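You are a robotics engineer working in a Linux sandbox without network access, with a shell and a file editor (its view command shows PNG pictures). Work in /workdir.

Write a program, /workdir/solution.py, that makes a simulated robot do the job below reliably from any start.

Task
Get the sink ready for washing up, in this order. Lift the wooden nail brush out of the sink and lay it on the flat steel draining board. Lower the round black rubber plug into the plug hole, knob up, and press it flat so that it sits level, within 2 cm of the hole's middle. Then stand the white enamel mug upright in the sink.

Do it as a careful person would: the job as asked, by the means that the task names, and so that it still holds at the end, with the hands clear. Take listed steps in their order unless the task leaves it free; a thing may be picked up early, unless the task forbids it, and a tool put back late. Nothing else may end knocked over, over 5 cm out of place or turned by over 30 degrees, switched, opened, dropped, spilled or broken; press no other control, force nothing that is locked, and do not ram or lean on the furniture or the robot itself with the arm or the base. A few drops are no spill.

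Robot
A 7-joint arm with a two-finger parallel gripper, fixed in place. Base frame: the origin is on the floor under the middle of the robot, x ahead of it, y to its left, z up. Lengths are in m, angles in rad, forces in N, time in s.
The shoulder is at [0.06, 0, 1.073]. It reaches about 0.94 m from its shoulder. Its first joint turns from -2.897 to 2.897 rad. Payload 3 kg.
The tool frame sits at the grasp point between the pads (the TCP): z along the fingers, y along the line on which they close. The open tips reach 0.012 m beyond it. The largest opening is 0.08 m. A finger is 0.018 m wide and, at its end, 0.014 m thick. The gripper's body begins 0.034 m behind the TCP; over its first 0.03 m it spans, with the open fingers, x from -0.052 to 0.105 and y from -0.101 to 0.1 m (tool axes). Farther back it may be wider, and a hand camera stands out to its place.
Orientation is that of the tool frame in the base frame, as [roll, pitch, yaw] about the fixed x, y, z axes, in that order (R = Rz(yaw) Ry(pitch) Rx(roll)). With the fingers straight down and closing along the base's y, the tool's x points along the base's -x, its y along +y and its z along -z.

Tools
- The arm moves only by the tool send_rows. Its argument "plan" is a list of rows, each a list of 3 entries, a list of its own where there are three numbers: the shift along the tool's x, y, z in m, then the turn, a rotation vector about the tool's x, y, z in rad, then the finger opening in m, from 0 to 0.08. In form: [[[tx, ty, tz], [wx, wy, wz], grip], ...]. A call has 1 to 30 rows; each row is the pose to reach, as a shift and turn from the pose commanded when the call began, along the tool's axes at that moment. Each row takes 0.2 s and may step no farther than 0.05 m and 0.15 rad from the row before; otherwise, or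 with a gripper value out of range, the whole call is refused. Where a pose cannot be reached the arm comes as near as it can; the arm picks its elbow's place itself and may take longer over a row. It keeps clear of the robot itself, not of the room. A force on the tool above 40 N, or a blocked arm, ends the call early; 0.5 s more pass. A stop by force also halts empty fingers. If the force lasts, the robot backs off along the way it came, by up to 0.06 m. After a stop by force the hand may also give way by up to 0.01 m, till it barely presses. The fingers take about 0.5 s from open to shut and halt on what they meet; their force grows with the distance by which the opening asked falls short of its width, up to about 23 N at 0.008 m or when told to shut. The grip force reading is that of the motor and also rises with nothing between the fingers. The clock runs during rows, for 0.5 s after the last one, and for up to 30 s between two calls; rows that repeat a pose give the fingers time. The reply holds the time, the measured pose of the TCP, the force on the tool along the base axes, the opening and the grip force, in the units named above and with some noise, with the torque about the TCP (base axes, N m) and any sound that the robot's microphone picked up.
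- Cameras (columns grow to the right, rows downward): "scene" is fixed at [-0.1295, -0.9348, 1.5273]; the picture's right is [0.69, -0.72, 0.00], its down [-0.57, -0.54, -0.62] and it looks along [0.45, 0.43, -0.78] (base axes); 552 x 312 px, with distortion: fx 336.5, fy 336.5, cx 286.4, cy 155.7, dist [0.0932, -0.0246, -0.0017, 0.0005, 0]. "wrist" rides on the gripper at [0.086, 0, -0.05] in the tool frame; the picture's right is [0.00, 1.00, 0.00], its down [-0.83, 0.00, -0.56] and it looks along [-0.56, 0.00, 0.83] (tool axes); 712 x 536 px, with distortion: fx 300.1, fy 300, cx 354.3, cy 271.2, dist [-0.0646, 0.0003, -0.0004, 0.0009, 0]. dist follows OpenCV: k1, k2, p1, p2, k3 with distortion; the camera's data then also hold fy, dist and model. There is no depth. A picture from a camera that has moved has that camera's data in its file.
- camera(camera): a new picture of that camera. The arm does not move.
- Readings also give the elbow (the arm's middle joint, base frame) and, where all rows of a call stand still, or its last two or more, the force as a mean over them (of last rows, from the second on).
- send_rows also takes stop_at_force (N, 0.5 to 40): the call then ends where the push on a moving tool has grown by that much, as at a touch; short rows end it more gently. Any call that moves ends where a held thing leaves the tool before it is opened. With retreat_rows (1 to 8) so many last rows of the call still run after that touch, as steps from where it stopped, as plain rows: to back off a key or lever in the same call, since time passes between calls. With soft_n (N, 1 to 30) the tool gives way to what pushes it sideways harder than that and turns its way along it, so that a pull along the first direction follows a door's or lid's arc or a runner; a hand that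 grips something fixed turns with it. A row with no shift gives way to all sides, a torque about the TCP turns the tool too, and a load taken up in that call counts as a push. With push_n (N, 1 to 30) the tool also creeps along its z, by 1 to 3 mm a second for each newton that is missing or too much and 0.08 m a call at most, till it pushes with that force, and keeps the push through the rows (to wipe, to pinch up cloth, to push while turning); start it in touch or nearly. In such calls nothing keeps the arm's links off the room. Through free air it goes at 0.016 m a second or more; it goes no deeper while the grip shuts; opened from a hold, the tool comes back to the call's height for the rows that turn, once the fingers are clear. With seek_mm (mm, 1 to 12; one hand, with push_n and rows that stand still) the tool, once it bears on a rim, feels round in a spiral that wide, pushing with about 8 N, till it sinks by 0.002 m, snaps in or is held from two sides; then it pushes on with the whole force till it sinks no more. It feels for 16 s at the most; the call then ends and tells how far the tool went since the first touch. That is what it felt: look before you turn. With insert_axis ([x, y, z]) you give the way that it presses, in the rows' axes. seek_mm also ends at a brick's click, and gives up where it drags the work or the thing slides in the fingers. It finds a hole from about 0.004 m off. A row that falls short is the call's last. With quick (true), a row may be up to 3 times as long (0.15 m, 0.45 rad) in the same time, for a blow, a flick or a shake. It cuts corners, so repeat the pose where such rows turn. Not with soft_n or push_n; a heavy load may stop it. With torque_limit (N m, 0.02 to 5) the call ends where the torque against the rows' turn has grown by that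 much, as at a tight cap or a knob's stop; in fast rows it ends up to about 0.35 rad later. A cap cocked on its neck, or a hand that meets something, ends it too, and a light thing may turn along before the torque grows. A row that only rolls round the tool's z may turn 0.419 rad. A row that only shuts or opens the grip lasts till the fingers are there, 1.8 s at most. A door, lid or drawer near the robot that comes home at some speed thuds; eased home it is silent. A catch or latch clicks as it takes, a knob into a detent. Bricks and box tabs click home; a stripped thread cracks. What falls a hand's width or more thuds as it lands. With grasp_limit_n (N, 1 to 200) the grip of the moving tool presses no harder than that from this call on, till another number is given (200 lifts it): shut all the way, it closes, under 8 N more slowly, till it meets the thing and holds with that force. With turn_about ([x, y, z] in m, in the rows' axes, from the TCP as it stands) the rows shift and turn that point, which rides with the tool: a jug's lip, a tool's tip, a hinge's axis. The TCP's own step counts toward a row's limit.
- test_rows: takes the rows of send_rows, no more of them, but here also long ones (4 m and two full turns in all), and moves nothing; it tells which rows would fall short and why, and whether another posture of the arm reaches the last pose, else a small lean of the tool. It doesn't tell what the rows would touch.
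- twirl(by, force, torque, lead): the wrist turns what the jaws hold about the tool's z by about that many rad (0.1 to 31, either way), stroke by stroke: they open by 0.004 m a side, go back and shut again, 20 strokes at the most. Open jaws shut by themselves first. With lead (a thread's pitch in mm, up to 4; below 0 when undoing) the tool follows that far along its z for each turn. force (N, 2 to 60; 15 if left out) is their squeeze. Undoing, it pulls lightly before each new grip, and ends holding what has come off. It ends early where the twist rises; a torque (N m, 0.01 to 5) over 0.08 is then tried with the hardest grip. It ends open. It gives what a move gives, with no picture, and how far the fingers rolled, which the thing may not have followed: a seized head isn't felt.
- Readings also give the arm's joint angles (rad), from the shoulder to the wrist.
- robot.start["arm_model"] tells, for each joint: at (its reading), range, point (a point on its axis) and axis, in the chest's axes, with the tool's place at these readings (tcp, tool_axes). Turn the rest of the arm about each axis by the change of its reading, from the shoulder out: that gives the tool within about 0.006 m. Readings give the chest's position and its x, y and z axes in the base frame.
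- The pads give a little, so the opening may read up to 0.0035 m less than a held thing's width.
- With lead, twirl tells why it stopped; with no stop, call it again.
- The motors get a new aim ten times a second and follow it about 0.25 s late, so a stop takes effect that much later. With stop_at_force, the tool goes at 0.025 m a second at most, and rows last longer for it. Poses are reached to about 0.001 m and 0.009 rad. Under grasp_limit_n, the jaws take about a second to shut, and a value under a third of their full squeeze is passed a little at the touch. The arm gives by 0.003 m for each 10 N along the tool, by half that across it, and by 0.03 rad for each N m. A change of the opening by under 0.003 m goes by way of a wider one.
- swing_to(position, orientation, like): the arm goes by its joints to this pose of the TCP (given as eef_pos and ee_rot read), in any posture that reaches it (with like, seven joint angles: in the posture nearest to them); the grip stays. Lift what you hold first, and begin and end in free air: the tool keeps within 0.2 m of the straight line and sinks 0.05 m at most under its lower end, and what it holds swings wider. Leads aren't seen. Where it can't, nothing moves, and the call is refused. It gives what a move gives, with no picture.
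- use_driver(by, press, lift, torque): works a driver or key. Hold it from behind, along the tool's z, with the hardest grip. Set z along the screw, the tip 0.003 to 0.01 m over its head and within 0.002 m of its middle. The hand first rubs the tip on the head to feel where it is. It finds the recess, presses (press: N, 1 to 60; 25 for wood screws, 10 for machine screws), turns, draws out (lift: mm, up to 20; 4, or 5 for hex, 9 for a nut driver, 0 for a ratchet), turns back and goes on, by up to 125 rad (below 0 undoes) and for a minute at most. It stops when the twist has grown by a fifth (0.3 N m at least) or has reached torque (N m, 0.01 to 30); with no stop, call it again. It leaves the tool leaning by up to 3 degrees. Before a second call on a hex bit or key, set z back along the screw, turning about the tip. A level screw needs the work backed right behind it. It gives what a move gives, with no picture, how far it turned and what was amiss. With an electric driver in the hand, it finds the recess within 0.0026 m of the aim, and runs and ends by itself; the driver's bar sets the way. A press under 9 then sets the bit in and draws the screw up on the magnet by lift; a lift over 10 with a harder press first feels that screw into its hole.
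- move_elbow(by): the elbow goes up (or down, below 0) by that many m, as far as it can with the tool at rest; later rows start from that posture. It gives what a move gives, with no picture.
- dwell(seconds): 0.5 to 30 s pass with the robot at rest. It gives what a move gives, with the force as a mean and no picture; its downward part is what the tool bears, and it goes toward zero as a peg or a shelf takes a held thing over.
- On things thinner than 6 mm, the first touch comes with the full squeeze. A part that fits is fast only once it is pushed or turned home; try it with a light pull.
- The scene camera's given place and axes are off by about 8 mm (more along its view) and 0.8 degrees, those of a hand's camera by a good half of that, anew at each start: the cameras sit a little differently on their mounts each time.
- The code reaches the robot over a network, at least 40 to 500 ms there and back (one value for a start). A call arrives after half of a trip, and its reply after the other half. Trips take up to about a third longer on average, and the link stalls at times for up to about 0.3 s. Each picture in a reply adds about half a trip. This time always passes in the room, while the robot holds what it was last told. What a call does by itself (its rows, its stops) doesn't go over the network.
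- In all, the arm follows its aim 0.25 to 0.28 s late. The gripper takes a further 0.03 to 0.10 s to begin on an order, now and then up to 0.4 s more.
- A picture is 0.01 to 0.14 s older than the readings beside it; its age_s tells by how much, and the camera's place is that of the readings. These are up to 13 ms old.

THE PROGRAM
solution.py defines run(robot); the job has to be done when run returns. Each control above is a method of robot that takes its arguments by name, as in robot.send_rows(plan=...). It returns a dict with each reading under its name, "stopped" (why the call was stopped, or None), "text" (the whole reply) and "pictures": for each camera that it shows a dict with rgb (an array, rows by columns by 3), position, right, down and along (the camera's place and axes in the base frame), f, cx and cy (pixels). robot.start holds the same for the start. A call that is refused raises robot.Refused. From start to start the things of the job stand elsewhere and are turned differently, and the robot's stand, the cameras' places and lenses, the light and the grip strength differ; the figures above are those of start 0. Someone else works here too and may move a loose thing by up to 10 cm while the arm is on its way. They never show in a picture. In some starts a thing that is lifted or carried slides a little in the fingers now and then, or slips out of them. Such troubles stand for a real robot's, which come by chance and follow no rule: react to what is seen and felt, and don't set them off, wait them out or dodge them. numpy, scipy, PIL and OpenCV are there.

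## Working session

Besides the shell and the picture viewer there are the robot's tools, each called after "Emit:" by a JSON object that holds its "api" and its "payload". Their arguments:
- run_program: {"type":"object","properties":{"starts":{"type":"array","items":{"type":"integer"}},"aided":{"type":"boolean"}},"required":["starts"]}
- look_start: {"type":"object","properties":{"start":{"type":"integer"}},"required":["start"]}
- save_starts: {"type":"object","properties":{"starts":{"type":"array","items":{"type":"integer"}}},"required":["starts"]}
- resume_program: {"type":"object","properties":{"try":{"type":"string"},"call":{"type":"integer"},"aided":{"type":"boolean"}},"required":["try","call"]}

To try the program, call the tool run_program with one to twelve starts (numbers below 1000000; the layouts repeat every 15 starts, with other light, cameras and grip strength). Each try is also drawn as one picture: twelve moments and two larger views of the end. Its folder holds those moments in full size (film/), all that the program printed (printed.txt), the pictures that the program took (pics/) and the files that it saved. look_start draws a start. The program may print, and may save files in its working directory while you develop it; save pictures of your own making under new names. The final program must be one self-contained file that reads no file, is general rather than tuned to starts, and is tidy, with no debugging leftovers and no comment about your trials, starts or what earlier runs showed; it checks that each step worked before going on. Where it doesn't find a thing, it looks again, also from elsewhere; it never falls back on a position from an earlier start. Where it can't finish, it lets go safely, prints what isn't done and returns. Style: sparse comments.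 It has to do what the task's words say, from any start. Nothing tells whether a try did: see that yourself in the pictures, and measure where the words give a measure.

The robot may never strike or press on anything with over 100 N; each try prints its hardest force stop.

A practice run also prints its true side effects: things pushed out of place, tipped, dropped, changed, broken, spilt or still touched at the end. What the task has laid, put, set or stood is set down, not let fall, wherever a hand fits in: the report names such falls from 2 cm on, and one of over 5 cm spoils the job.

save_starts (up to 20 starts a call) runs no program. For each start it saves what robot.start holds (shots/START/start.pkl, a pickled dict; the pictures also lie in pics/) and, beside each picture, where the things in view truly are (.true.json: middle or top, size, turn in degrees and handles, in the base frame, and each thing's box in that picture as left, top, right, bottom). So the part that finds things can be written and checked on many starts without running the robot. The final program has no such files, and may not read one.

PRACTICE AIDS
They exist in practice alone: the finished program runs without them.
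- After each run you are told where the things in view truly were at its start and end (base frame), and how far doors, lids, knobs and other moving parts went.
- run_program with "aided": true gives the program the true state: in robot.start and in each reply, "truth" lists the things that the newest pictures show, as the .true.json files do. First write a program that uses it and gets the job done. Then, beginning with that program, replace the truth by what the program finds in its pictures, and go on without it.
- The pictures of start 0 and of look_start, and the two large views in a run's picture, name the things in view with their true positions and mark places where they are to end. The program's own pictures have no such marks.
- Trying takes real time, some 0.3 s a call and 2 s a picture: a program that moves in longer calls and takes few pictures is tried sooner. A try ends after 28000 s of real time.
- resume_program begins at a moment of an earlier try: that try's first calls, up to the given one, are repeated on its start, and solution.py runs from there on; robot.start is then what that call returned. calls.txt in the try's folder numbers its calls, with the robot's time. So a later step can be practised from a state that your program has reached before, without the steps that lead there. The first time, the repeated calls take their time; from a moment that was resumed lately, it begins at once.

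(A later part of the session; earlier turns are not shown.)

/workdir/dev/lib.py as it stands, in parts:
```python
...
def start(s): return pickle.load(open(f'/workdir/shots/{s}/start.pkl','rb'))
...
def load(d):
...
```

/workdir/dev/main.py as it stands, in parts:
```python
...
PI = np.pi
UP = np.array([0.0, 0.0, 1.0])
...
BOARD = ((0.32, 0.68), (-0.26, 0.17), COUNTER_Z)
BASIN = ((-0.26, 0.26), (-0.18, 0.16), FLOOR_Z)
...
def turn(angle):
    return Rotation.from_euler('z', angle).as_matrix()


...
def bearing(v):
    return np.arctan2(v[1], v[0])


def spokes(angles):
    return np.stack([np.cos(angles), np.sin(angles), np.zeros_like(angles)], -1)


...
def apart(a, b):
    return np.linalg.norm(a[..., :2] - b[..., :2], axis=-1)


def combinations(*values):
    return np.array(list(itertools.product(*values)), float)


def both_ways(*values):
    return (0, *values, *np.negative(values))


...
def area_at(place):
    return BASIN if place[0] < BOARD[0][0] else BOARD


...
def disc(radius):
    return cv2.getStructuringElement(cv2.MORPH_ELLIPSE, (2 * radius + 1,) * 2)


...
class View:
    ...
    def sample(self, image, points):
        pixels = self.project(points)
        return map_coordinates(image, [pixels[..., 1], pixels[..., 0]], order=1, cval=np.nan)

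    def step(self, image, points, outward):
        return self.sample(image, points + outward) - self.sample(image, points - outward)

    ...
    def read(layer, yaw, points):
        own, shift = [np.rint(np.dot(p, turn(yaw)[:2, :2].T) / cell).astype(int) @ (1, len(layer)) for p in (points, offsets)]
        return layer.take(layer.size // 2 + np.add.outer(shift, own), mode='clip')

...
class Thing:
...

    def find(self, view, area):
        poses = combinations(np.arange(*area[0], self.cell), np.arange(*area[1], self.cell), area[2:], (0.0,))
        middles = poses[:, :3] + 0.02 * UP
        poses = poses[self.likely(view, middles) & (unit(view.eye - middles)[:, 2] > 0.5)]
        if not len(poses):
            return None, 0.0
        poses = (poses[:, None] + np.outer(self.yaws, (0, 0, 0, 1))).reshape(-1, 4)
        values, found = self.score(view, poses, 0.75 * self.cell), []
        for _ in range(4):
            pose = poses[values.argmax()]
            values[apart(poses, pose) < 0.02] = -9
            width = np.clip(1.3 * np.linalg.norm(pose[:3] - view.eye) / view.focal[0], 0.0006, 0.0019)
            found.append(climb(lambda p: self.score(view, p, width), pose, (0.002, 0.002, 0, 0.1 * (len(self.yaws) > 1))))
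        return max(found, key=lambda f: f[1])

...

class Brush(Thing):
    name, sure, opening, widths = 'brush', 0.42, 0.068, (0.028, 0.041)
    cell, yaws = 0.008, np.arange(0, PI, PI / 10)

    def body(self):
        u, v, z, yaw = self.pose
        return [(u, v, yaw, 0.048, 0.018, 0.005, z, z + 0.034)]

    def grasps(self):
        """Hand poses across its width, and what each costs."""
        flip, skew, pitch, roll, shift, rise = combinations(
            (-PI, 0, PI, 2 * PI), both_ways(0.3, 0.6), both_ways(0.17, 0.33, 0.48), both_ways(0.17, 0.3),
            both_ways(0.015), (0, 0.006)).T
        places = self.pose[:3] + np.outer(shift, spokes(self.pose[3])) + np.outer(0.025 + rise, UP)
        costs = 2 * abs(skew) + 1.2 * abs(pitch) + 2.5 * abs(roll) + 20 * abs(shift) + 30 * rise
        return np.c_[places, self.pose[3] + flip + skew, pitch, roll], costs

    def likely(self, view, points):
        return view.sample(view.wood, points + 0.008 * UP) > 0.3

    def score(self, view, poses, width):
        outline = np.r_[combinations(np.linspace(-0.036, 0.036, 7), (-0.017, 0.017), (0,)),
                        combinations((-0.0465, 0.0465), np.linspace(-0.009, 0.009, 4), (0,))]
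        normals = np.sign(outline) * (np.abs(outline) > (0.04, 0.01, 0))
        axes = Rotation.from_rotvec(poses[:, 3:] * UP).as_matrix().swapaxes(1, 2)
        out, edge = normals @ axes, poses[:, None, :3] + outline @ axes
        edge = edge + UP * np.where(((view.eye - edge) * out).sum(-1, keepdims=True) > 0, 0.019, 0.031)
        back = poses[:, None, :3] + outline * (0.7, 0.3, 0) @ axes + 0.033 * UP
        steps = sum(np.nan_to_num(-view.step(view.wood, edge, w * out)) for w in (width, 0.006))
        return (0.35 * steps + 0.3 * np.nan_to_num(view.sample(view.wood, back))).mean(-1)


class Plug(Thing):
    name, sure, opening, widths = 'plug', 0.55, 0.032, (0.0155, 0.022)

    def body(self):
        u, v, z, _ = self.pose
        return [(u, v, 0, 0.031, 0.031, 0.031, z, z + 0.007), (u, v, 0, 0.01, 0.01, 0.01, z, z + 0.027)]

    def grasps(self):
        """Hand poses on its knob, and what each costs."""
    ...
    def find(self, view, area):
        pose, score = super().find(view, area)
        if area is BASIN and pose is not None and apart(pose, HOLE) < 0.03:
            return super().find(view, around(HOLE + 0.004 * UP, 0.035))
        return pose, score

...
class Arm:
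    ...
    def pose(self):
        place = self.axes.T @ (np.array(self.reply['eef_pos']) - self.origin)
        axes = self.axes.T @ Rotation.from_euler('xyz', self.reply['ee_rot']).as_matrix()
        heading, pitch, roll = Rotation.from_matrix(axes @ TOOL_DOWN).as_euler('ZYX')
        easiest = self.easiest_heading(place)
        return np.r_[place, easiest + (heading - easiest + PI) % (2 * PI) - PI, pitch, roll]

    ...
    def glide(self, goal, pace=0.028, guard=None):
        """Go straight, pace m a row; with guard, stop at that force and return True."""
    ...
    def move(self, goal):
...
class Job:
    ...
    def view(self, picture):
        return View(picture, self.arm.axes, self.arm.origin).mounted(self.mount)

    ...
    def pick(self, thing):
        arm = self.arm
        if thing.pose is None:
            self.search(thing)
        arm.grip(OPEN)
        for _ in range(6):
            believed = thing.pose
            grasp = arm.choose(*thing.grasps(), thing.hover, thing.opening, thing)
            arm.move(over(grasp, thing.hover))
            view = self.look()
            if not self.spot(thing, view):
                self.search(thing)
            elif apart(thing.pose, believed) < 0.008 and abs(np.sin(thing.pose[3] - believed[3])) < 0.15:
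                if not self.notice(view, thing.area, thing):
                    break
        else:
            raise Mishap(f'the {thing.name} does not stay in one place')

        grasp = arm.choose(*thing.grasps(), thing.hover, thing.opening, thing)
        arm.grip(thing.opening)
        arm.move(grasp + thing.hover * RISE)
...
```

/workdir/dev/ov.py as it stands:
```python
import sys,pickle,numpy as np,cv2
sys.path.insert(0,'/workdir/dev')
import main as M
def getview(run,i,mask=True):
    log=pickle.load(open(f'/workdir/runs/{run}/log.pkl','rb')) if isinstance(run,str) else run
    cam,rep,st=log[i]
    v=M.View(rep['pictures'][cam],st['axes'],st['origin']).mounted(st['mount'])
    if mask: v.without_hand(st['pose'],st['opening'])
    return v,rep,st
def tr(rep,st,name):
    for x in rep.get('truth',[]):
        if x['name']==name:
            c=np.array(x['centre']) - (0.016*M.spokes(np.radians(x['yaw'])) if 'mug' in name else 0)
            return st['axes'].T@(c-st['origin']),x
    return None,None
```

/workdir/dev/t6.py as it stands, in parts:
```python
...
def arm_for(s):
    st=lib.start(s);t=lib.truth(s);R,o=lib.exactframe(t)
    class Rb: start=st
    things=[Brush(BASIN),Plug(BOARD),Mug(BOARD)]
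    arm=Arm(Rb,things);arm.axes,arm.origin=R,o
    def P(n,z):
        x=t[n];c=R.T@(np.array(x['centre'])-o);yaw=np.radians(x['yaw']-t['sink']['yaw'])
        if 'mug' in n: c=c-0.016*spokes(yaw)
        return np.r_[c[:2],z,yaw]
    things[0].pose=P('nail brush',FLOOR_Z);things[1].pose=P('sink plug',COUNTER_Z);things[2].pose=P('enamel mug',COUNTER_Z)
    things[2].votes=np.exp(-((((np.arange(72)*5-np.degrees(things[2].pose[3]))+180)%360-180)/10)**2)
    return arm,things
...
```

View /tmp/m.png

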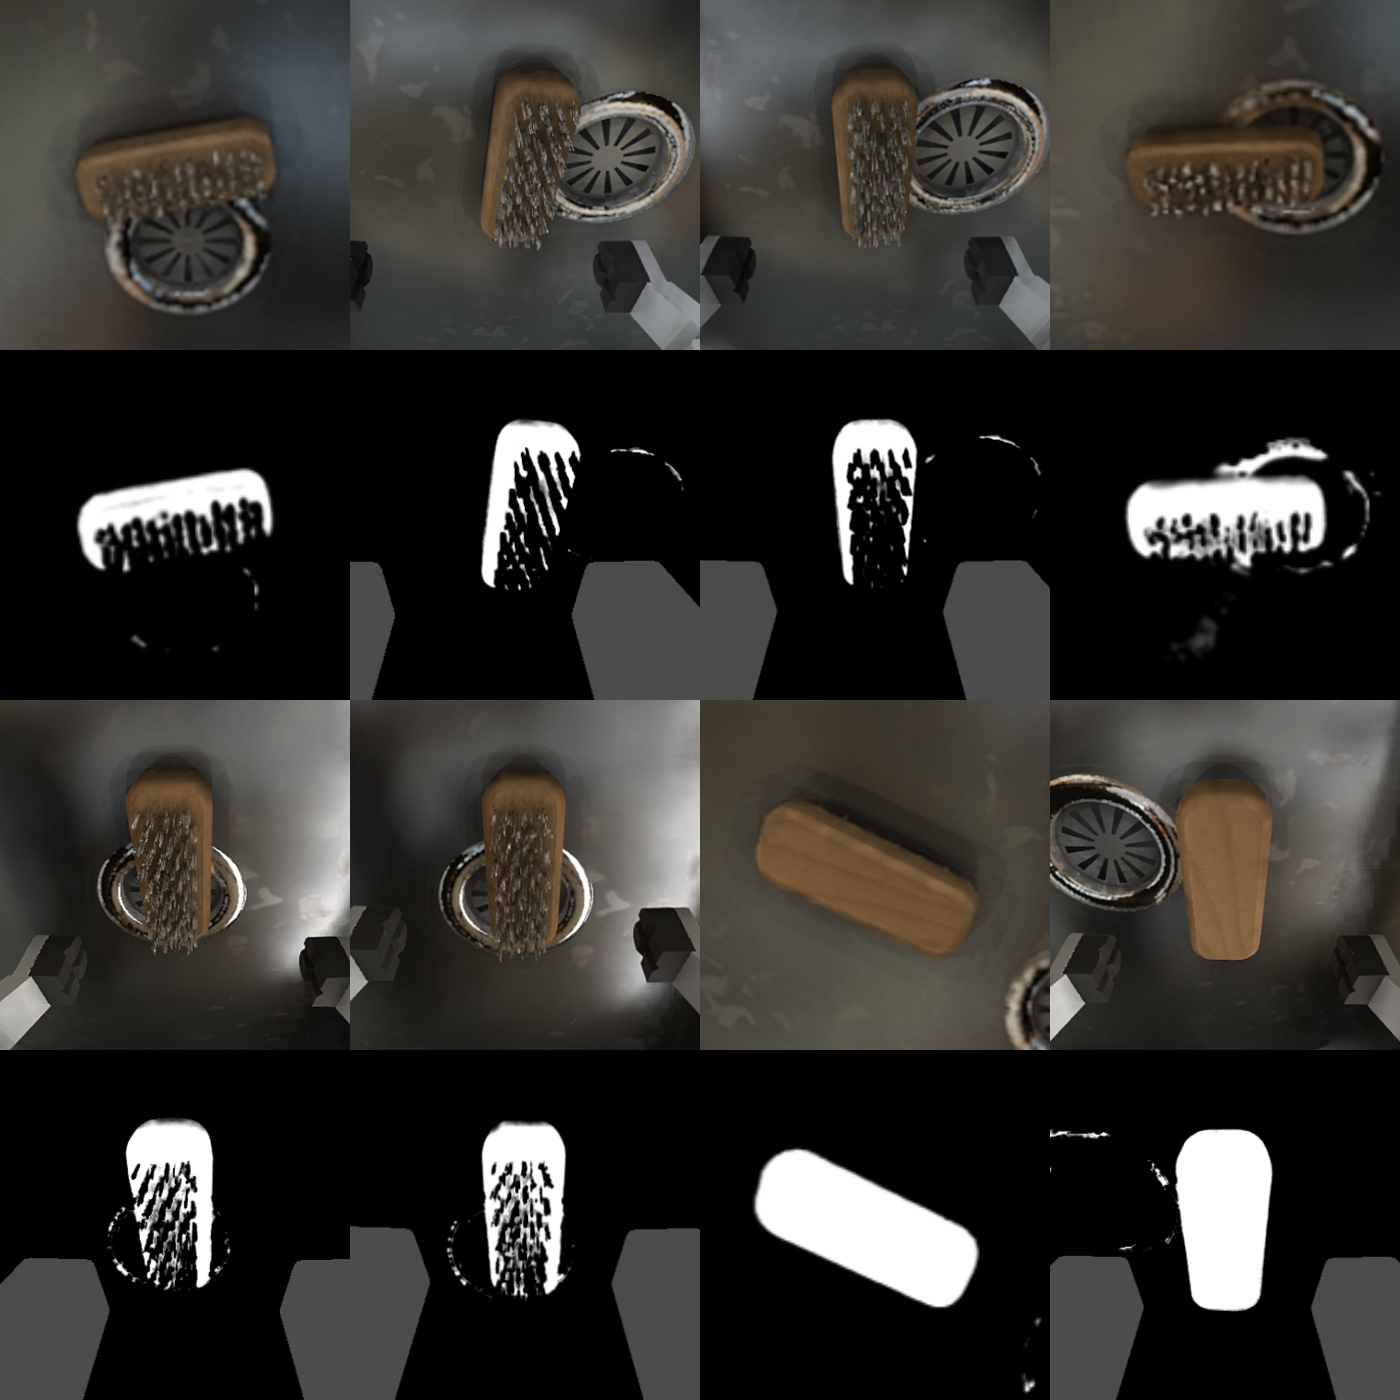

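```bash
cd /workdir; python3 - <<'E'
p='dev/main.py'
s=open(p).read()
a=s.index("class Brush(Thing):");b=s.index("class Plug(Thing):")
s=s[:a]+'''class Brush(Thing):
    name, sure, opening, widths = 'brush', 0.42, 0.074, (0.028, 0.041)
    cell, yaws = 0.008, np.arange(0, PI, PI / 10)
    # Its wooden block with the bristles down, up or sideways: foot, top, half width, and the height to grip at.
    blocks = [(0.019, 0.031, 0.017, 0.023), (0.003, 0.015, 0.017, 0.017), (0.003, 0.033, 0.008, 0.02)]
    block = blocks[0]

    def body(self):
        u, v, z, yaw = self.pose
        return [(u, v, yaw, 0.048, 0.018, 0.005, z, z + 0.034)]

    def grasps(self):
        """Hand poses across its width, and what each costs."""
        flip, skew, pitch, roll, shift, rise = combinations(
            (-PI, 0, PI, 2 * PI), both_ways(0.3, 0.6), both_ways(0.17, 0.33, 0.48), both_ways(0.17, 0.3),
            both_ways(0.015), (0, 0.004, 0.008)).T
        places = self.pose[:3] + np.outer(shift, spokes(self.pose[3])) + np.outer(self.block[3] + rise, UP)
        costs = 2 * abs(skew) + 1.2 * abs(pitch) + 2.5 * abs(roll) + 20 * abs(shift) + 30 * rise
        return np.c_[places, self.pose[3] + flip + skew, pitch, roll], costs

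    def likely(self, view, points):
        return np.fmax(view.sample(view.wood, points + 0.008 * UP), view.sample(view.wood, points - 0.008 * UP)) > 0.3

    def seen(self, view, pose):
        self.pose = pose
        self.block = max(self.blocks, key=lambda block: self.block_score(view, pose[None], 0.0015, block))

    def score(self, view, poses, width):
        return np.max([self.block_score(view, poses, width, block) for block in self.blocks], 0)

    def block_score(self, view, poses, width, block):
        foot, top, half, _ = block
        outline = np.r_[combinations(np.linspace(-0.036, 0.036, 7), (-1, 1), (0,)),
                        combinations((-0.0465, 0.0465), np.linspace(-0.5, 0.5, 4), (0,))]
        normals = np.sign(outline) * (np.abs(outline) > (0.04, 0.9, 0))
        outline = outline * (1, half, 0)
        axes = Rotation.from_rotvec(poses[:, 3:] * UP).as_matrix().swapaxes(1, 2)
        out, edge = normals @ axes, poses[:, None, :3] + outline @ axes
        edge = edge + UP * np.where(((view.eye - edge) * out).sum(-1, keepdims=True) > 0, foot, top)
        back = poses[:, None, :3] + outline * (0.7, 0.3, 0) @ axes + (top + 0.002) * UP
        steps = sum(np.nan_to_num(-view.step(view.wood, edge, w * out)) for w in (width, 0.006))
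        return (0.35 * steps + 0.3 * np.nan_to_num(view.sample(view.wood, back))).mean(-1)


'''+s[b:]
open(p,'w').write(s)
E
cat > dev/t7.py <<'E'
from t3 import *
import glob,time
for run in sys.argv[1:]:
    L=pickle.load(open(f'/workdir/runs/{run}/log.pkl','rb'))
    for i in range(3,min(len(L),int(__import__('os').environ.get('N',18)))):
        v,rep,st=getview(L,i);c,x=tr(rep,st,'nail brush')
        if st['opening']<0.06: continue
        for area in (BASIN,BOARD):
            b=Brush(area);t=time.time();p,s=b.find(v,area)
            if p is None: continue
            b.seen(v,p);here=c is not None and area_at(c) is area
            if here:
                yaw=np.radians(x['yaw'])-bearing(st['axes'][:,0]);e=(p[:3]-c)@turn(yaw)
                print(run,i,'tilt',x['tilt'],'block',b.blocks.index(b.block),'%.2f'%s,(e[:2]*1000).round(1),round((np.degrees(p[3]-yaw)+90)%180-90),'z %.2f'%st['pose'][2],'%.1fs'%(time.time()-t))
            elif s>0.2: print(run,i,'FALSE %.2f'%s,p.round(3),b.blocks.index(b.block))
E
cd dev; python3 t7.py 009_start31 009_start36
```

```text
009_start31 3 tilt 0 block 0 0.83 [-0.2  0.6] -1 z 0.90 0.5s
009_start31 4 tilt 0 block 0 0.87 [-1.4 -0.8] -1 z 0.78 0.4s
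009_start31 5 tilt 0 block 0 0.82 [-2.5  0.6] 1 z 0.78 0.5s
009_start31 6 tilt 0 block 0 0.87 [0.3 0.4] 0 z 0.71 0.4s
009_start31 7 tilt 180 block 2 0.52 [ -6.7 -11.8] -11 z 0.90 0.3s
009_start31 8 tilt 180 block 2 0.53 [-17.9 -17. ] 2 z 0.72 0.3s
009_start31 9 tilt 180 block 2 0.53 [ -5.2 -12. ] -10 z 0.90 0.3s
009_start31 10 tilt 180 block 2 0.34 [ -1. -14.] -8 z 0.71 0.3s
009_start31 11 tilt 180 block 2 0.60 [ -3.3 -19.4] 1 z 0.90 0.3s
009_start31 12 tilt 180 block 2 0.40 [-24.4 -10.5] -5 z 0.71 0.4s
009_start31 13 tilt 180 block 2 0.60 [ -2.  -18.2] 1 z 0.90 0.4s
009_start31 14 tilt 180 block 2 0.38 [-20.3  -9.9] -5 z 0.71 0.3s
009_start31 15 tilt 180 block 2 0.52 [ -5.9 -11.8] -13 z 0.90 0.2s
009_start31 16 tilt 180 block 2 0.46 [-23.3 -13.9] -1 z 0.71 0.3s
009_start31 17 tilt 180 block 2 0.60 [ -2.5 -19.5] 0 z 0.90 0.4s
009_start36 3 tilt 0 block 0 0.77 [-0.6  0.5] 1 z 0.90 0.4s
009_start36 4 tilt 0 block 0 0.79 [-0.1  1.1] -1 z 0.78 0.4s
009_start36 5 tilt 0 block 0 0.81 [-1.9  1.7] -1 z 0.78 0.4s
009_start36 6 tilt 0 block 1 0.45 [  2.5 -18.2] 11 z 0.71 0.4s
009_start36 7 tilt 0 block 0 0.82 [ 1.4 -0.2] -1 z 0.71 0.3s
009_start36 8 tilt 180 block 2 0.62 [ -3.6 -22.2] 10 z 0.90 0.3s
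009_start36 9 tilt 180 block 1 0.48 [ 0.1 -2.8] 8 z 0.71 0.4s
009_start36 10 tilt 180 block 1 0.41 [ 2.6 -4.9] 9 z 0.71 0.4s
009_start36 11 tilt 180 block 0 0.49 [15.  -1.5] 0 z 0.71 0.4s
009_start36 12 tilt 180 block 1 0.44 [ 1.2 -5.4] 14 z 0.71 0.4s
009_start36 13 tilt 180 block 1 0.49 [ 0.9 -0.7] 3 z 0.71 0.4s
009_start36 14 tilt 180 block 2 0.50 [15.4 -9.7] 3 z 0.71 0.4s
009_start36 15 tilt 0 block 0 0.89 [-0.1  0.5] 0 z 0.90 0.6s
009_start36 16 tilt 0 block 0 0.83 [0.9 0.9] -1 z 0.71 0.5s
```

```bash
cd /workdir; python3 - <<'E'
p='dev/main.py'
s=open(p).read()
s=s.replace('''    def likely(self, view, points):
        return np.fmax(view.sample(view.wood, points + 0.008 * UP), view.sample(view.wood, points - 0.008 * UP)) > 0.3
''','''    def find(self, view, area):
        tuft = disc(min(round(0.008 * view.focal[0] / max(view.eye[2] - area[2], 0.01)), 20))
        self.wood = np.where(np.isnan(view.wood), np.nan, cv2.morphologyEx(np.nan_to_num(view.wood), cv2.MORPH_CLOSE, tuft))
        return super().find(view, area)

    def likely(self, view, points):
        return view.sample(self.wood, points) > 0.3
''')
s=s.replace("view.step(view.wood, edge","view.step(self.wood, edge").replace("view.sample(view.wood, back)","view.sample(self.wood, back)")
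s=s.replace("(0.003, 0.015, 0.017, 0.017)","(0.003, 0.018, 0.017, 0.017)")
open(p,'w').write(s)
E
cd dev; python3 t7.py 009_start31 009_start36
```

```text
009_start31 3 tilt 0 block 0 0.76 [0.1 0.8] 0 z 0.90 0.5s
009_start31 4 tilt 0 block 0 0.80 [-1.3 -0.5] -1 z 0.78 0.5s
009_start31 5 tilt 0 block 0 0.77 [-0.9  0.8] 0 z 0.78 0.6s
009_start31 6 tilt 0 block 0 0.86 [0.3 0.6] 0 z 0.71 0.6s
009_start31 7 tilt 180 block 0 0.78 [-3.6 -5.9] -2 z 0.90 0.5s
009_start31 8 tilt 180 block 1 0.83 [-0.5 -0.4] 0 z 0.72 0.7s
009_start31 9 tilt 180 block 0 0.75 [-3.6 -5.5] -2 z 0.90 0.6s
009_start31 10 tilt 180 block 1 0.75 [-5.5 -0.6] 0 z 0.71 0.6s
009_start31 11 tilt 180 block 1 0.84 [-0.1 -0.3] -1 z 0.90 0.8s
009_start31 12 tilt 180 block 1 0.66 [-3.  -0.6] 0 z 0.71 0.6s
009_start31 13 tilt 180 block 0 0.77 [-4.4 -6.5] 2 z 0.90 0.5s
009_start31 14 tilt 180 block 1 0.67 [-0.4 -0.1] 0 z 0.71 0.7s
009_start31 15 tilt 180 block 1 0.83 [0.  0.2] -1 z 0.90 0.6s
009_start31 16 tilt 180 block 1 0.64 [-5.6 -0.6] 0 z 0.71 0.6s
009_start31 17 tilt 180 block 1 0.82 [ 0.1 -0.2] -1 z 0.90 0.8s
009_start36 3 tilt 0 block 0 0.73 [-0.2  0.5] 0 z 0.90 0.7s
009_start36 4 tilt 0 block 0 0.74 [0.1 1.4] -1 z 0.78 0.6s
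009_start36 5 tilt 0 block 0 0.74 [-1.9  1.8] 0 z 0.78 0.6s
009_start36 6 tilt 0 block 0 0.47 [ 0.9 -1.4] 0 z 0.71 0.6s
009_start36 7 tilt 0 block 0 0.79 [ 1.5 -0.8] 1 z 0.71 0.5s
009_start36 8 tilt 180 block 0 0.73 [-3.8 -8.9] 1 z 0.90 0.5s
009_start36 9 tilt 180 block 1 0.66 [ 1.2 -0.8] 1 z 0.71 0.7s
009_start36 10 tilt 180 block 1 0.72 [-1.  -0.7] 0 z 0.71 0.8s
009_start36 11 tilt 180 block 1 0.75 [ 0.4 -1.3] 3 z 0.71 0.7s
009_start36 12 tilt 180 block 1 0.71 [-0.4 -0.2] 0 z 0.71 0.8s
009_start36 13 tilt 180 block 1 0.80 [ 1.1 -0.3] 2 z 0.71 0.7s
009_start36 14 tilt 180 block 1 0.74 [-1.3 -0.6] 1 z 0.71 0.6s
009_start36 15 tilt 0 block 0 0.89 [-0.1  0.5] 0 z 0.90 0.6s
009_start36 16 tilt 0 block 0 0.80 [0.9 0.9] -1 z 0.71 0.7s
```

```bash
cd /workdir; cat > dev/drop.py <<'E'


_run2 = run
def run(robot):
    rng = np.random.default_rng(int(np.asarray(robot.start['pictures']['wrist']['rgb']).sum()))
    pick, done = Job.pick, []
    def dropping(self, thing):
        pick(self, thing)
        if thing.name in DROP and thing.name not in done:
            done.append(thing.name)
            arm = self.arm
            roll = rng.choice([-1, 1]) * rng.uniform(*ROLL)
            goal = np.r_[rng.uniform(-0.06, 0.12), rng.uniform(-0.07, -0.03), rng.uniform(*HEIGHT), PI / 2, 0, 0]
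            arm.move(goal)
            arm.glide(goal + (0, 0, 0, 0, 0, roll))
            print('TEST DROP', thing.name, goal[:3].round(2), round(roll, 2))
            robot.send_rows(plan=[[[0, 0, 0], [0, 0, 0], 0.08]] * 3)
            arm.reply = robot.send_rows(plan=[[[0, 0, 0], [0, 0, 0], 0.0]] * 2)
    Job.pick = dropping
    try:
        _run2(robot)
    finally:
        Job.pick = pick
E
python3 - <<'E'
p='/workdir/dev/main.py'
s=open(p).read()
s=s.replace('''        for _ in range(6):
            believed = thing.pose''','''        for slack in np.arange(0.008, 0.02, 0.002):
            believed = thing.pose''')
s=s.replace("apart(thing.pose, believed) < 0.008 and","apart(thing.pose, believed) < slack and")
open(p,'w').write(s)
E
(cat dev/main.py dev/debug.py dev/drop.py; echo "DROP, ROLL, HEIGHT = ('brush', 'plug'), (0.2, 0.8), (0.73, 0.8)") > solution.py
```

```text
(no output)
```

Emit:
{"api": "run_program", "payload": {"starts": [40,41,42,43,44,45], "aided": true}}

```text
start 40: the program ran to its end; ended at 436 s after 197 calls; force stops 0; side effects: nail brush was dropped, not set down; nail brush was let fall 11 cm into its place; picture: runs/010_start40/film.png
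truly, at the start (base frame, m): nail brush middle [0.732, 0.146, 0.657], turned -90.0 degrees; draining board top [0.675, -0.355, 0.794], turned -90.0 degrees; sink plug middle [0.643, -0.263, 0.808], turned -90.0 degrees; plug hole top [0.72, 0.146, 0.632], turned -90.0 degrees; enamel mug middle [0.613, -0.465, 0.834], turned 103.0 degrees; sink top [0.732, 0.146, 0.64], turned -90.0 degrees
truly, at the end (base frame, m): nail brush middle [0.636, -0.048, 0.657], turned 97.0 degrees; draining board top [0.675, -0.355, 0.794], turned -90.0 degrees; sink plug middle [0.643, -0.263, 0.808], turned -90.0 degrees; plug hole top [0.72, 0.146, 0.632], turned -90.0 degrees; enamel mug middle [0.613, -0.465, 0.834], turned 103.0 degrees; sink top [0.732, 0.146, 0.64], turned -90.0 degrees; sink drawer middle [0.62, -0.371, 0.68], slid to 0.0 (shut 0.0, open 0.33); hand gel pump middle [0.964, -0.379, 1.019], slid to -0.0 (shut 0.0, open 0.012); dish soap cap middle [0.971, -0.313, 0.964], turned -102.0 degrees; foam soap pump middle [0.975, -0.456, 0.947], slid to -0.0 (shut 0.0, open 0.014); hand gel bottle middle [0.969, -0.38, 0.896], turned -90.0 degrees; dish soap bottle middle [0.971, -0.313, 0.876], turned -102.0 degrees
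truly, parts that move: tap spout turns from 0 (shut) to 40 (open) degrees: 0 at the start, 0 to 0 on the way, 0 at the end; tap lever turns from 0 (shut) to 80 (open) degrees: -0 at the start, -0 to -0 on the way, -0 at the end; sink drawer slides from 0 (shut) to 330 (open) mm: 0 at the start, 0 to 0 on the way, 0 at the end; hand gel pump slides from 0 (shut) to 12 (open) mm: -0 at the start, -0 to -0 on the way, -0 at the end; foam soap pump slides from 0 (shut) to 14 (open) mm: -0 at the start, -0 to -0 on the way, -0 at the end; centre sink door turns from 0 (shut) to 100 (open) degrees: 0 at the start, 0 to 0 on the way, 0 at the end
TEST DROP brush [ 0.1  -0.06  0.78] -0.36
Trying again: the brush slipped out of the fingers.
Trying again: the brush does not stay in one place.
Trying again: the brush does not stay in one place.
Trying again: the brush does not stay in one place.
Trying again: the brush does not stay in one place.
Trying again: the brush does not stay in one place.
Giving up: it went wrong too often.
Not done: the brush is not laid on the draining board; the plug is not pressed into the plug hole; the mug is not standing in the sink.

start 41: the program ran to its end; ended at 215 s after 107 calls; force stops 0; side effects: sink plug tipped; sink plug was dropped, not set down; sink plug was let fall 12 cm into its place; picture: runs/010_start41/film.png
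truly, at the start (base frame, m): nail brush middle [0.55, -0.344, 0.657], turned -135.0 degrees; draining board top [0.156, -0.658, 0.794], turned -135.0 degrees; sink plug middle [0.112, -0.673, 0.808], turned 134.0 degrees; plug hole top [0.542, -0.335, 0.632], turned -135.0 degrees; enamel mug middle [0.255, -0.611, 0.834], turned 26.0 degrees; sink top [0.55, -0.344, 0.64], turned -135.0 degrees; tap spout middle [0.567, -0.497, 0.961], turned to 0.0 degrees (shut 0.0, open 40.0)
truly, at the end (base frame, m): nail brush middle [0.128, -0.553, 0.811], turned 135.0 degrees; draining board top [0.156, -0.658, 0.794], turned -135.0 degrees; sink plug middle [0.35, -0.399, 0.655], turned 78.0 degrees; plug hole top [0.542, -0.335, 0.632], turned -135.0 degrees; enamel mug middle [0.255, -0.611, 0.834], turned 26.0 degrees; sink top [0.55, -0.344, 0.64], turned -135.0 degrees; sink drawer middle [0.105, -0.63, 0.68], slid to 0.0 (shut 0.0, open 0.33); hand gel pump middle [0.343, -0.879, 1.019], slid to -0.0 (shut 0.0, open 0.012); dish soap cap middle [0.395, -0.837, 0.964], turned -147.0 degrees; foam soap pump middle [0.296, -0.942, 0.947], slid to -0.0 (shut 0.0, open 0.014); hand gel bottle middle [0.346, -0.883, 0.896], turned -135.0 degrees; dish soap bottle middle [0.395, -0.837, 0.876], turned -147.0 degrees
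truly, parts that move: tap spout turns from 0 (shut) to 40 (open) degrees: 0 at the start, 0 to 0 on the way, 0 at the end; tap lever turns from 0 (shut) to 80 (open) degrees: -0 at the start, -0 to -0 on the way, -0 at the end; sink drawer slides from 0 (shut) to 330 (open) mm: 0 at the start, 0 to 0 on the way, 0 at the end; hand gel pump slides from 0 (shut) to 12 (open) mm: -0 at the start, -0 to -0 on the way, -0 at the end; foam soap pump slides from 0 (shut) to 14 (open) mm: -0 at the start, -0 to -0 on the way, -0 at the end; centre sink door turns from 0 (shut) to 100 (open) degrees: 0 at the start, 0 to 0 on the way, 0 at the end
TEST DROP brush [-0.   -0.04  0.77] 0.45
Trying again: the brush slipped out of the fingers.
TEST DROP plug [ 0.01 -0.07  0.8 ] -0.44
Trying again: the plug slipped out of the fingers.
Giving up: the plug is nowhere to be seen.
Not done: the plug is not pressed into the plug hole; the mug is not standing in the sink.

start 42: the program ran to its end; ended at 244 s after 131 calls; force stops 0; side effects: none; picture: runs/010_start42/film.png
truly, at the start (base frame, m): nail brush middle [0.55, -0.414, 0.657], turned -135.0 degrees; draining board top [0.156, -0.728, 0.794], turned -135.0 degrees; sink plug middle [0.141, -0.629, 0.808], turned -135.0 degrees; plug hole top [0.542, -0.406, 0.632], turned -135.0 degrees; enamel mug middle [0.173, -0.764, 0.834], turned 87.0 degrees; sink top [0.55, -0.414, 0.64], turned -135.0 degrees
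truly, at the end (base frame, m): nail brush middle [0.017, -0.741, 0.811], turned 135.0 degrees; draining board top [0.156, -0.728, 0.794], turned -135.0 degrees; sink plug middle [0.542, -0.406, 0.646], turned -139.0 degrees; plug hole top [0.542, -0.406, 0.632], turned -135.0 degrees; enamel mug middle [0.404, -0.471, 0.68], turned 135.0 degrees; sink top [0.55, -0.414, 0.64], turned -135.0 degrees; hand gel pump middle [0.343, -0.949, 1.019], slid to -0.0 (shut 0.0, open 0.012); dish soap cap middle [0.395, -0.908, 0.964], turned -147.0 degrees; foam soap pump middle [0.296, -1.012, 0.947], slid to -0.0 (shut 0.0, open 0.014); hand gel bottle middle [0.346, -0.954, 0.896], turned -135.0 degrees; dish soap bottle middle [0.395, -0.908, 0.876], turned -147.0 degrees
truly, parts that move: tap spout turns from 0 (shut) to 40 (open) degrees: 0 at the start, 0 to 0 on the way, 0 at the end; tap lever turns from 0 (shut) to 80 (open) degrees: -0 at the start, -0 to -0 on the way, -0 at the end; hand gel pump slides from 0 (shut) to 12 (open) mm: -0 at the start, -0 to -0 on the way, -0 at the end; foam soap pump slides from 0 (shut) to 14 (open) mm: -0 at the start, -0 to -0 on the way, -0 at the end
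TEST DROP brush [-0.   -0.07  0.78] 0.49
Trying again: the brush slipped out of the fingers.
TEST DROP plug [ 0.01 -0.07  0.75] 0.67
Trying again: the plug slipped out of the fingers.
The sink is ready.

start 43: the program ran to its end; ended at 243 s after 119 calls; force stops 0; side effects: sink plug tipped; sink plug was dropped, not set down; sink plug was let fall 7 cm into its place; picture: runs/010_start43/film.png
truly, at the start (base frame, m): nail brush middle [0.379, 0.585, 0.657], turned -45.0 degrees; draining board top [0.693, 0.191, 0.794], turned -45.0 degrees; sink plug middle [0.594, 0.177, 0.808], turned -45.0 degrees; plug hole top [0.371, 0.577, 0.632], turned -45.0 degrees; enamel mug middle [0.83, 0.209, 0.834], turned 86.0 degrees; sink top [0.379, 0.585, 0.64], turned -45.0 degrees; tap spout middle [0.532, 0.603, 0.961], turned to 0.0 degrees (shut 0.0, open 40.0)
truly, at the end (base frame, m): nail brush middle [0.666, 0.328, 0.811], turned 46.0 degrees; draining board top [0.693, 0.191, 0.794], turned -45.0 degrees; sink plug middle [0.404, 0.465, 0.655], turned 136.0 degrees; plug hole top [0.371, 0.577, 0.632], turned -45.0 degrees; enamel mug middle [0.83, 0.209, 0.834], turned 86.0 degrees; sink top [0.379, 0.585, 0.64], turned -45.0 degrees; sink drawer middle [0.666, 0.14, 0.68], slid to 0.0 (shut 0.0, open 0.33); hand gel pump middle [0.914, 0.378, 1.019], slid to -0.0 (shut 0.0, open 0.012); dish soap cap middle [0.873, 0.43, 0.964], turned -57.0 degrees; foam soap pump middle [0.977, 0.331, 0.947], slid to -0.0 (shut 0.0, open 0.014); hand gel bottle middle [0.918, 0.381, 0.896], turned -45.0 degrees; dish soap bottle middle [0.873, 0.43, 0.876], turned -57.0 degrees
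truly, parts that move: tap spout turns from 0 (shut) to 40 (open) degrees: 0 at the start, -3.3 to 0 on the way, -0.2 at the end; tap lever turns from 0 (shut) to 80 (open) degrees: -0 at the start, -0 to -0 on the way, -0 at the end; sink drawer slides from 0 (shut) to 330 (open) mm: 0 at the start, 0 to 0 on the way, 0 at the end; hand gel pump slides from 0 (shut) to 12 (open) mm: -0 at the start, -0 to -0 on the way, -0 at the end; foam soap pump slides from 0 (shut) to 14 (open) mm: -0 at the start, -0 to -0 on the way, -0 at the end; centre sink door turns from 0 (shut) to 100 (open) degrees: 0 at the start, 0 to 0 on the way, 0 at the end
TEST DROP brush [-0.   -0.06  0.78] -0.32
Trying again: the brush slipped out of the fingers.
Trying again: stopped in row 3: the arm was blocked (forearm on something outside); the commanded pose is now the measured one.
TEST DROP plug [ 0.05 -0.07  0.74] -0.71
Trying again: the plug slipped out of the fingers.
Giving up: the plug is nowhere to be seen.
Not done: the plug is not pressed into the plug hole; the mug is not standing in the sink.

start 44: the program ran to its end; ended at 77 s after 31 calls; force stops 0; side effects: nail brush was dropped, not set down; nail brush was let fall 8 cm into its place; picture: runs/010_start44/film.png
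truly, at the start (base frame, m): nail brush middle [0.682, 0.096, 0.657], turned -90.0 degrees; draining board top [0.625, -0.405, 0.794], turned -90.0 degrees; sink plug middle [0.511, -0.311, 0.808], turned 90.0 degrees; plug hole top [0.67, 0.096, 0.632], turned -90.0 degrees; enamel mug middle [0.628, -0.272, 0.834], turned 56.0 degrees; sink top [0.682, 0.096, 0.64], turned -90.0 degrees; tap spout middle [0.802, 0.0, 0.961], turned to 0.0 degrees (shut 0.0, open 40.0)
truly, at the end (base frame, m): nail brush middle [0.683, 0.096, 0.657], turned -106.0 degrees; draining board top [0.625, -0.405, 0.794], turned -90.0 degrees; sink plug middle [0.511, -0.311, 0.808], turned 90.0 degrees; plug hole top [0.67, 0.096, 0.632], turned -90.0 degrees; enamel mug middle [0.628, -0.272, 0.834], turned 56.0 degrees; sink top [0.682, 0.096, 0.64], turned -90.0 degrees; sink drawer middle [0.57, -0.421, 0.68], slid to 0.0 (shut 0.0, open 0.33); hand gel pump middle [0.914, -0.429, 1.019], slid to -0.0 (shut 0.0, open 0.012); dish soap cap middle [0.921, -0.363, 0.964], turned -102.0 degrees; foam soap pump middle [0.925, -0.506, 0.947], slid to -0.0 (shut 0.0, open 0.014); hand gel bottle middle [0.919, -0.43, 0.896], turned -90.0 degrees; dish soap bottle middle [0.921, -0.363, 0.876], turned -102.0 degrees
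truly, parts that move: tap spout turns from 0 (shut) to 40 (open) degrees: 0 at the start, 0 to 0 on the way, 0 at the end; tap lever turns from 0 (shut) to 80 (open) degrees: -0 at the start, -0 to -0 on the way, -0 at the end; sink drawer slides from 0 (shut) to 330 (open) mm: 0 at the start, 0 to 0 on the way, 0 at the end; hand gel pump slides from 0 (shut) to 12 (open) mm: -0 at the start, -0 to -0 on the way, -0 at the end; foam soap pump slides from 0 (shut) to 14 (open) mm: -0 at the start, -0 to -0 on the way, -0 at the end
TEST DROP brush [ 0.07 -0.04  0.78] -0.54
Trying again: there is no room for the hand.
Giving up: there is no room for the hand.
Not done: the brush is not laid on the draining board; the plug is not pressed into the plug hole; the mug is not standing in the sink.

start 45: the program ran to its end; ended at 256 s after 101 calls; force stops 0; side effects: sink plug tipped; sink plug was dropped, not set down; sink plug was let fall 11 cm into its place; picture: runs/010_start45/film.png
truly, at the start (base frame, m): nail brush middle [0.585, -0.379, 0.657], turned -135.0 degrees; draining board top [0.191, -0.693, 0.794], turned -135.0 degrees; sink plug middle [0.177, -0.594, 0.808], turned -135.0 degrees; plug hole top [0.577, -0.371, 0.632], turned -135.0 degrees; enamel mug middle [0.09, -0.709, 0.834], turned -62.0 degrees; sink top [0.585, -0.379, 0.64], turned -135.0 degrees; tap spout middle [0.603, -0.532, 0.961], turned to 0.0 degrees (shut 0.0, open 40.0)
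truly, at the end (base frame, m): nail brush middle [0.307, -0.675, 0.812], turned 135.0 degrees; draining board top [0.191, -0.693, 0.794], turned -135.0 degrees; sink plug middle [0.511, -0.321, 0.655], turned 56.0 degrees; plug hole top [0.577, -0.371, 0.632], turned -135.0 degrees; enamel mug middle [0.09, -0.709, 0.834], turned -62.0 degrees; sink top [0.585, -0.379, 0.64], turned -135.0 degrees; hand gel pump middle [0.378, -0.914, 1.019], slid to -0.0 (shut 0.0, open 0.012); dish soap cap middle [0.43, -0.873, 0.964], turned -147.0 degrees; foam soap pump middle [0.331, -0.977, 0.947], slid to -0.0 (shut 0.0, open 0.014); hand gel bottle middle [0.381, -0.918, 0.896], turned -135.0 degrees; dish soap bottle middle [0.43, -0.873, 0.876], turned -147.0 degrees
truly, parts that move: tap spout turns from 0 (shut) to 40 (open) degrees: 0 at the start, 0 to 0 on the way, 0 at the end; tap lever turns from 0 (shut) to 80 (open) degrees: -0 at the start, -0 to -0 on the way, -0 at the end; hand gel pump slides from 0 (shut) to 12 (open) mm: -0 at the start, -0 to -0 on the way, -0 at the end; foam soap pump slides from 0 (shut) to 14 (open) mm: -0 at the start, -0 to -0 on the way, -0 at the end
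TEST DROP brush [ 0.09 -0.07  0.76] -0.71
Trying again: the brush slipped out of the fingers.
TEST DROP plug [ 0.05 -0.06  0.78] -0.4
Trying again: the plug slipped out of the fingers.
Giving up: the plug is nowhere to be seen.
Not done: the plug is not pressed into the plug hole; the mug is not standing in the sink.
```

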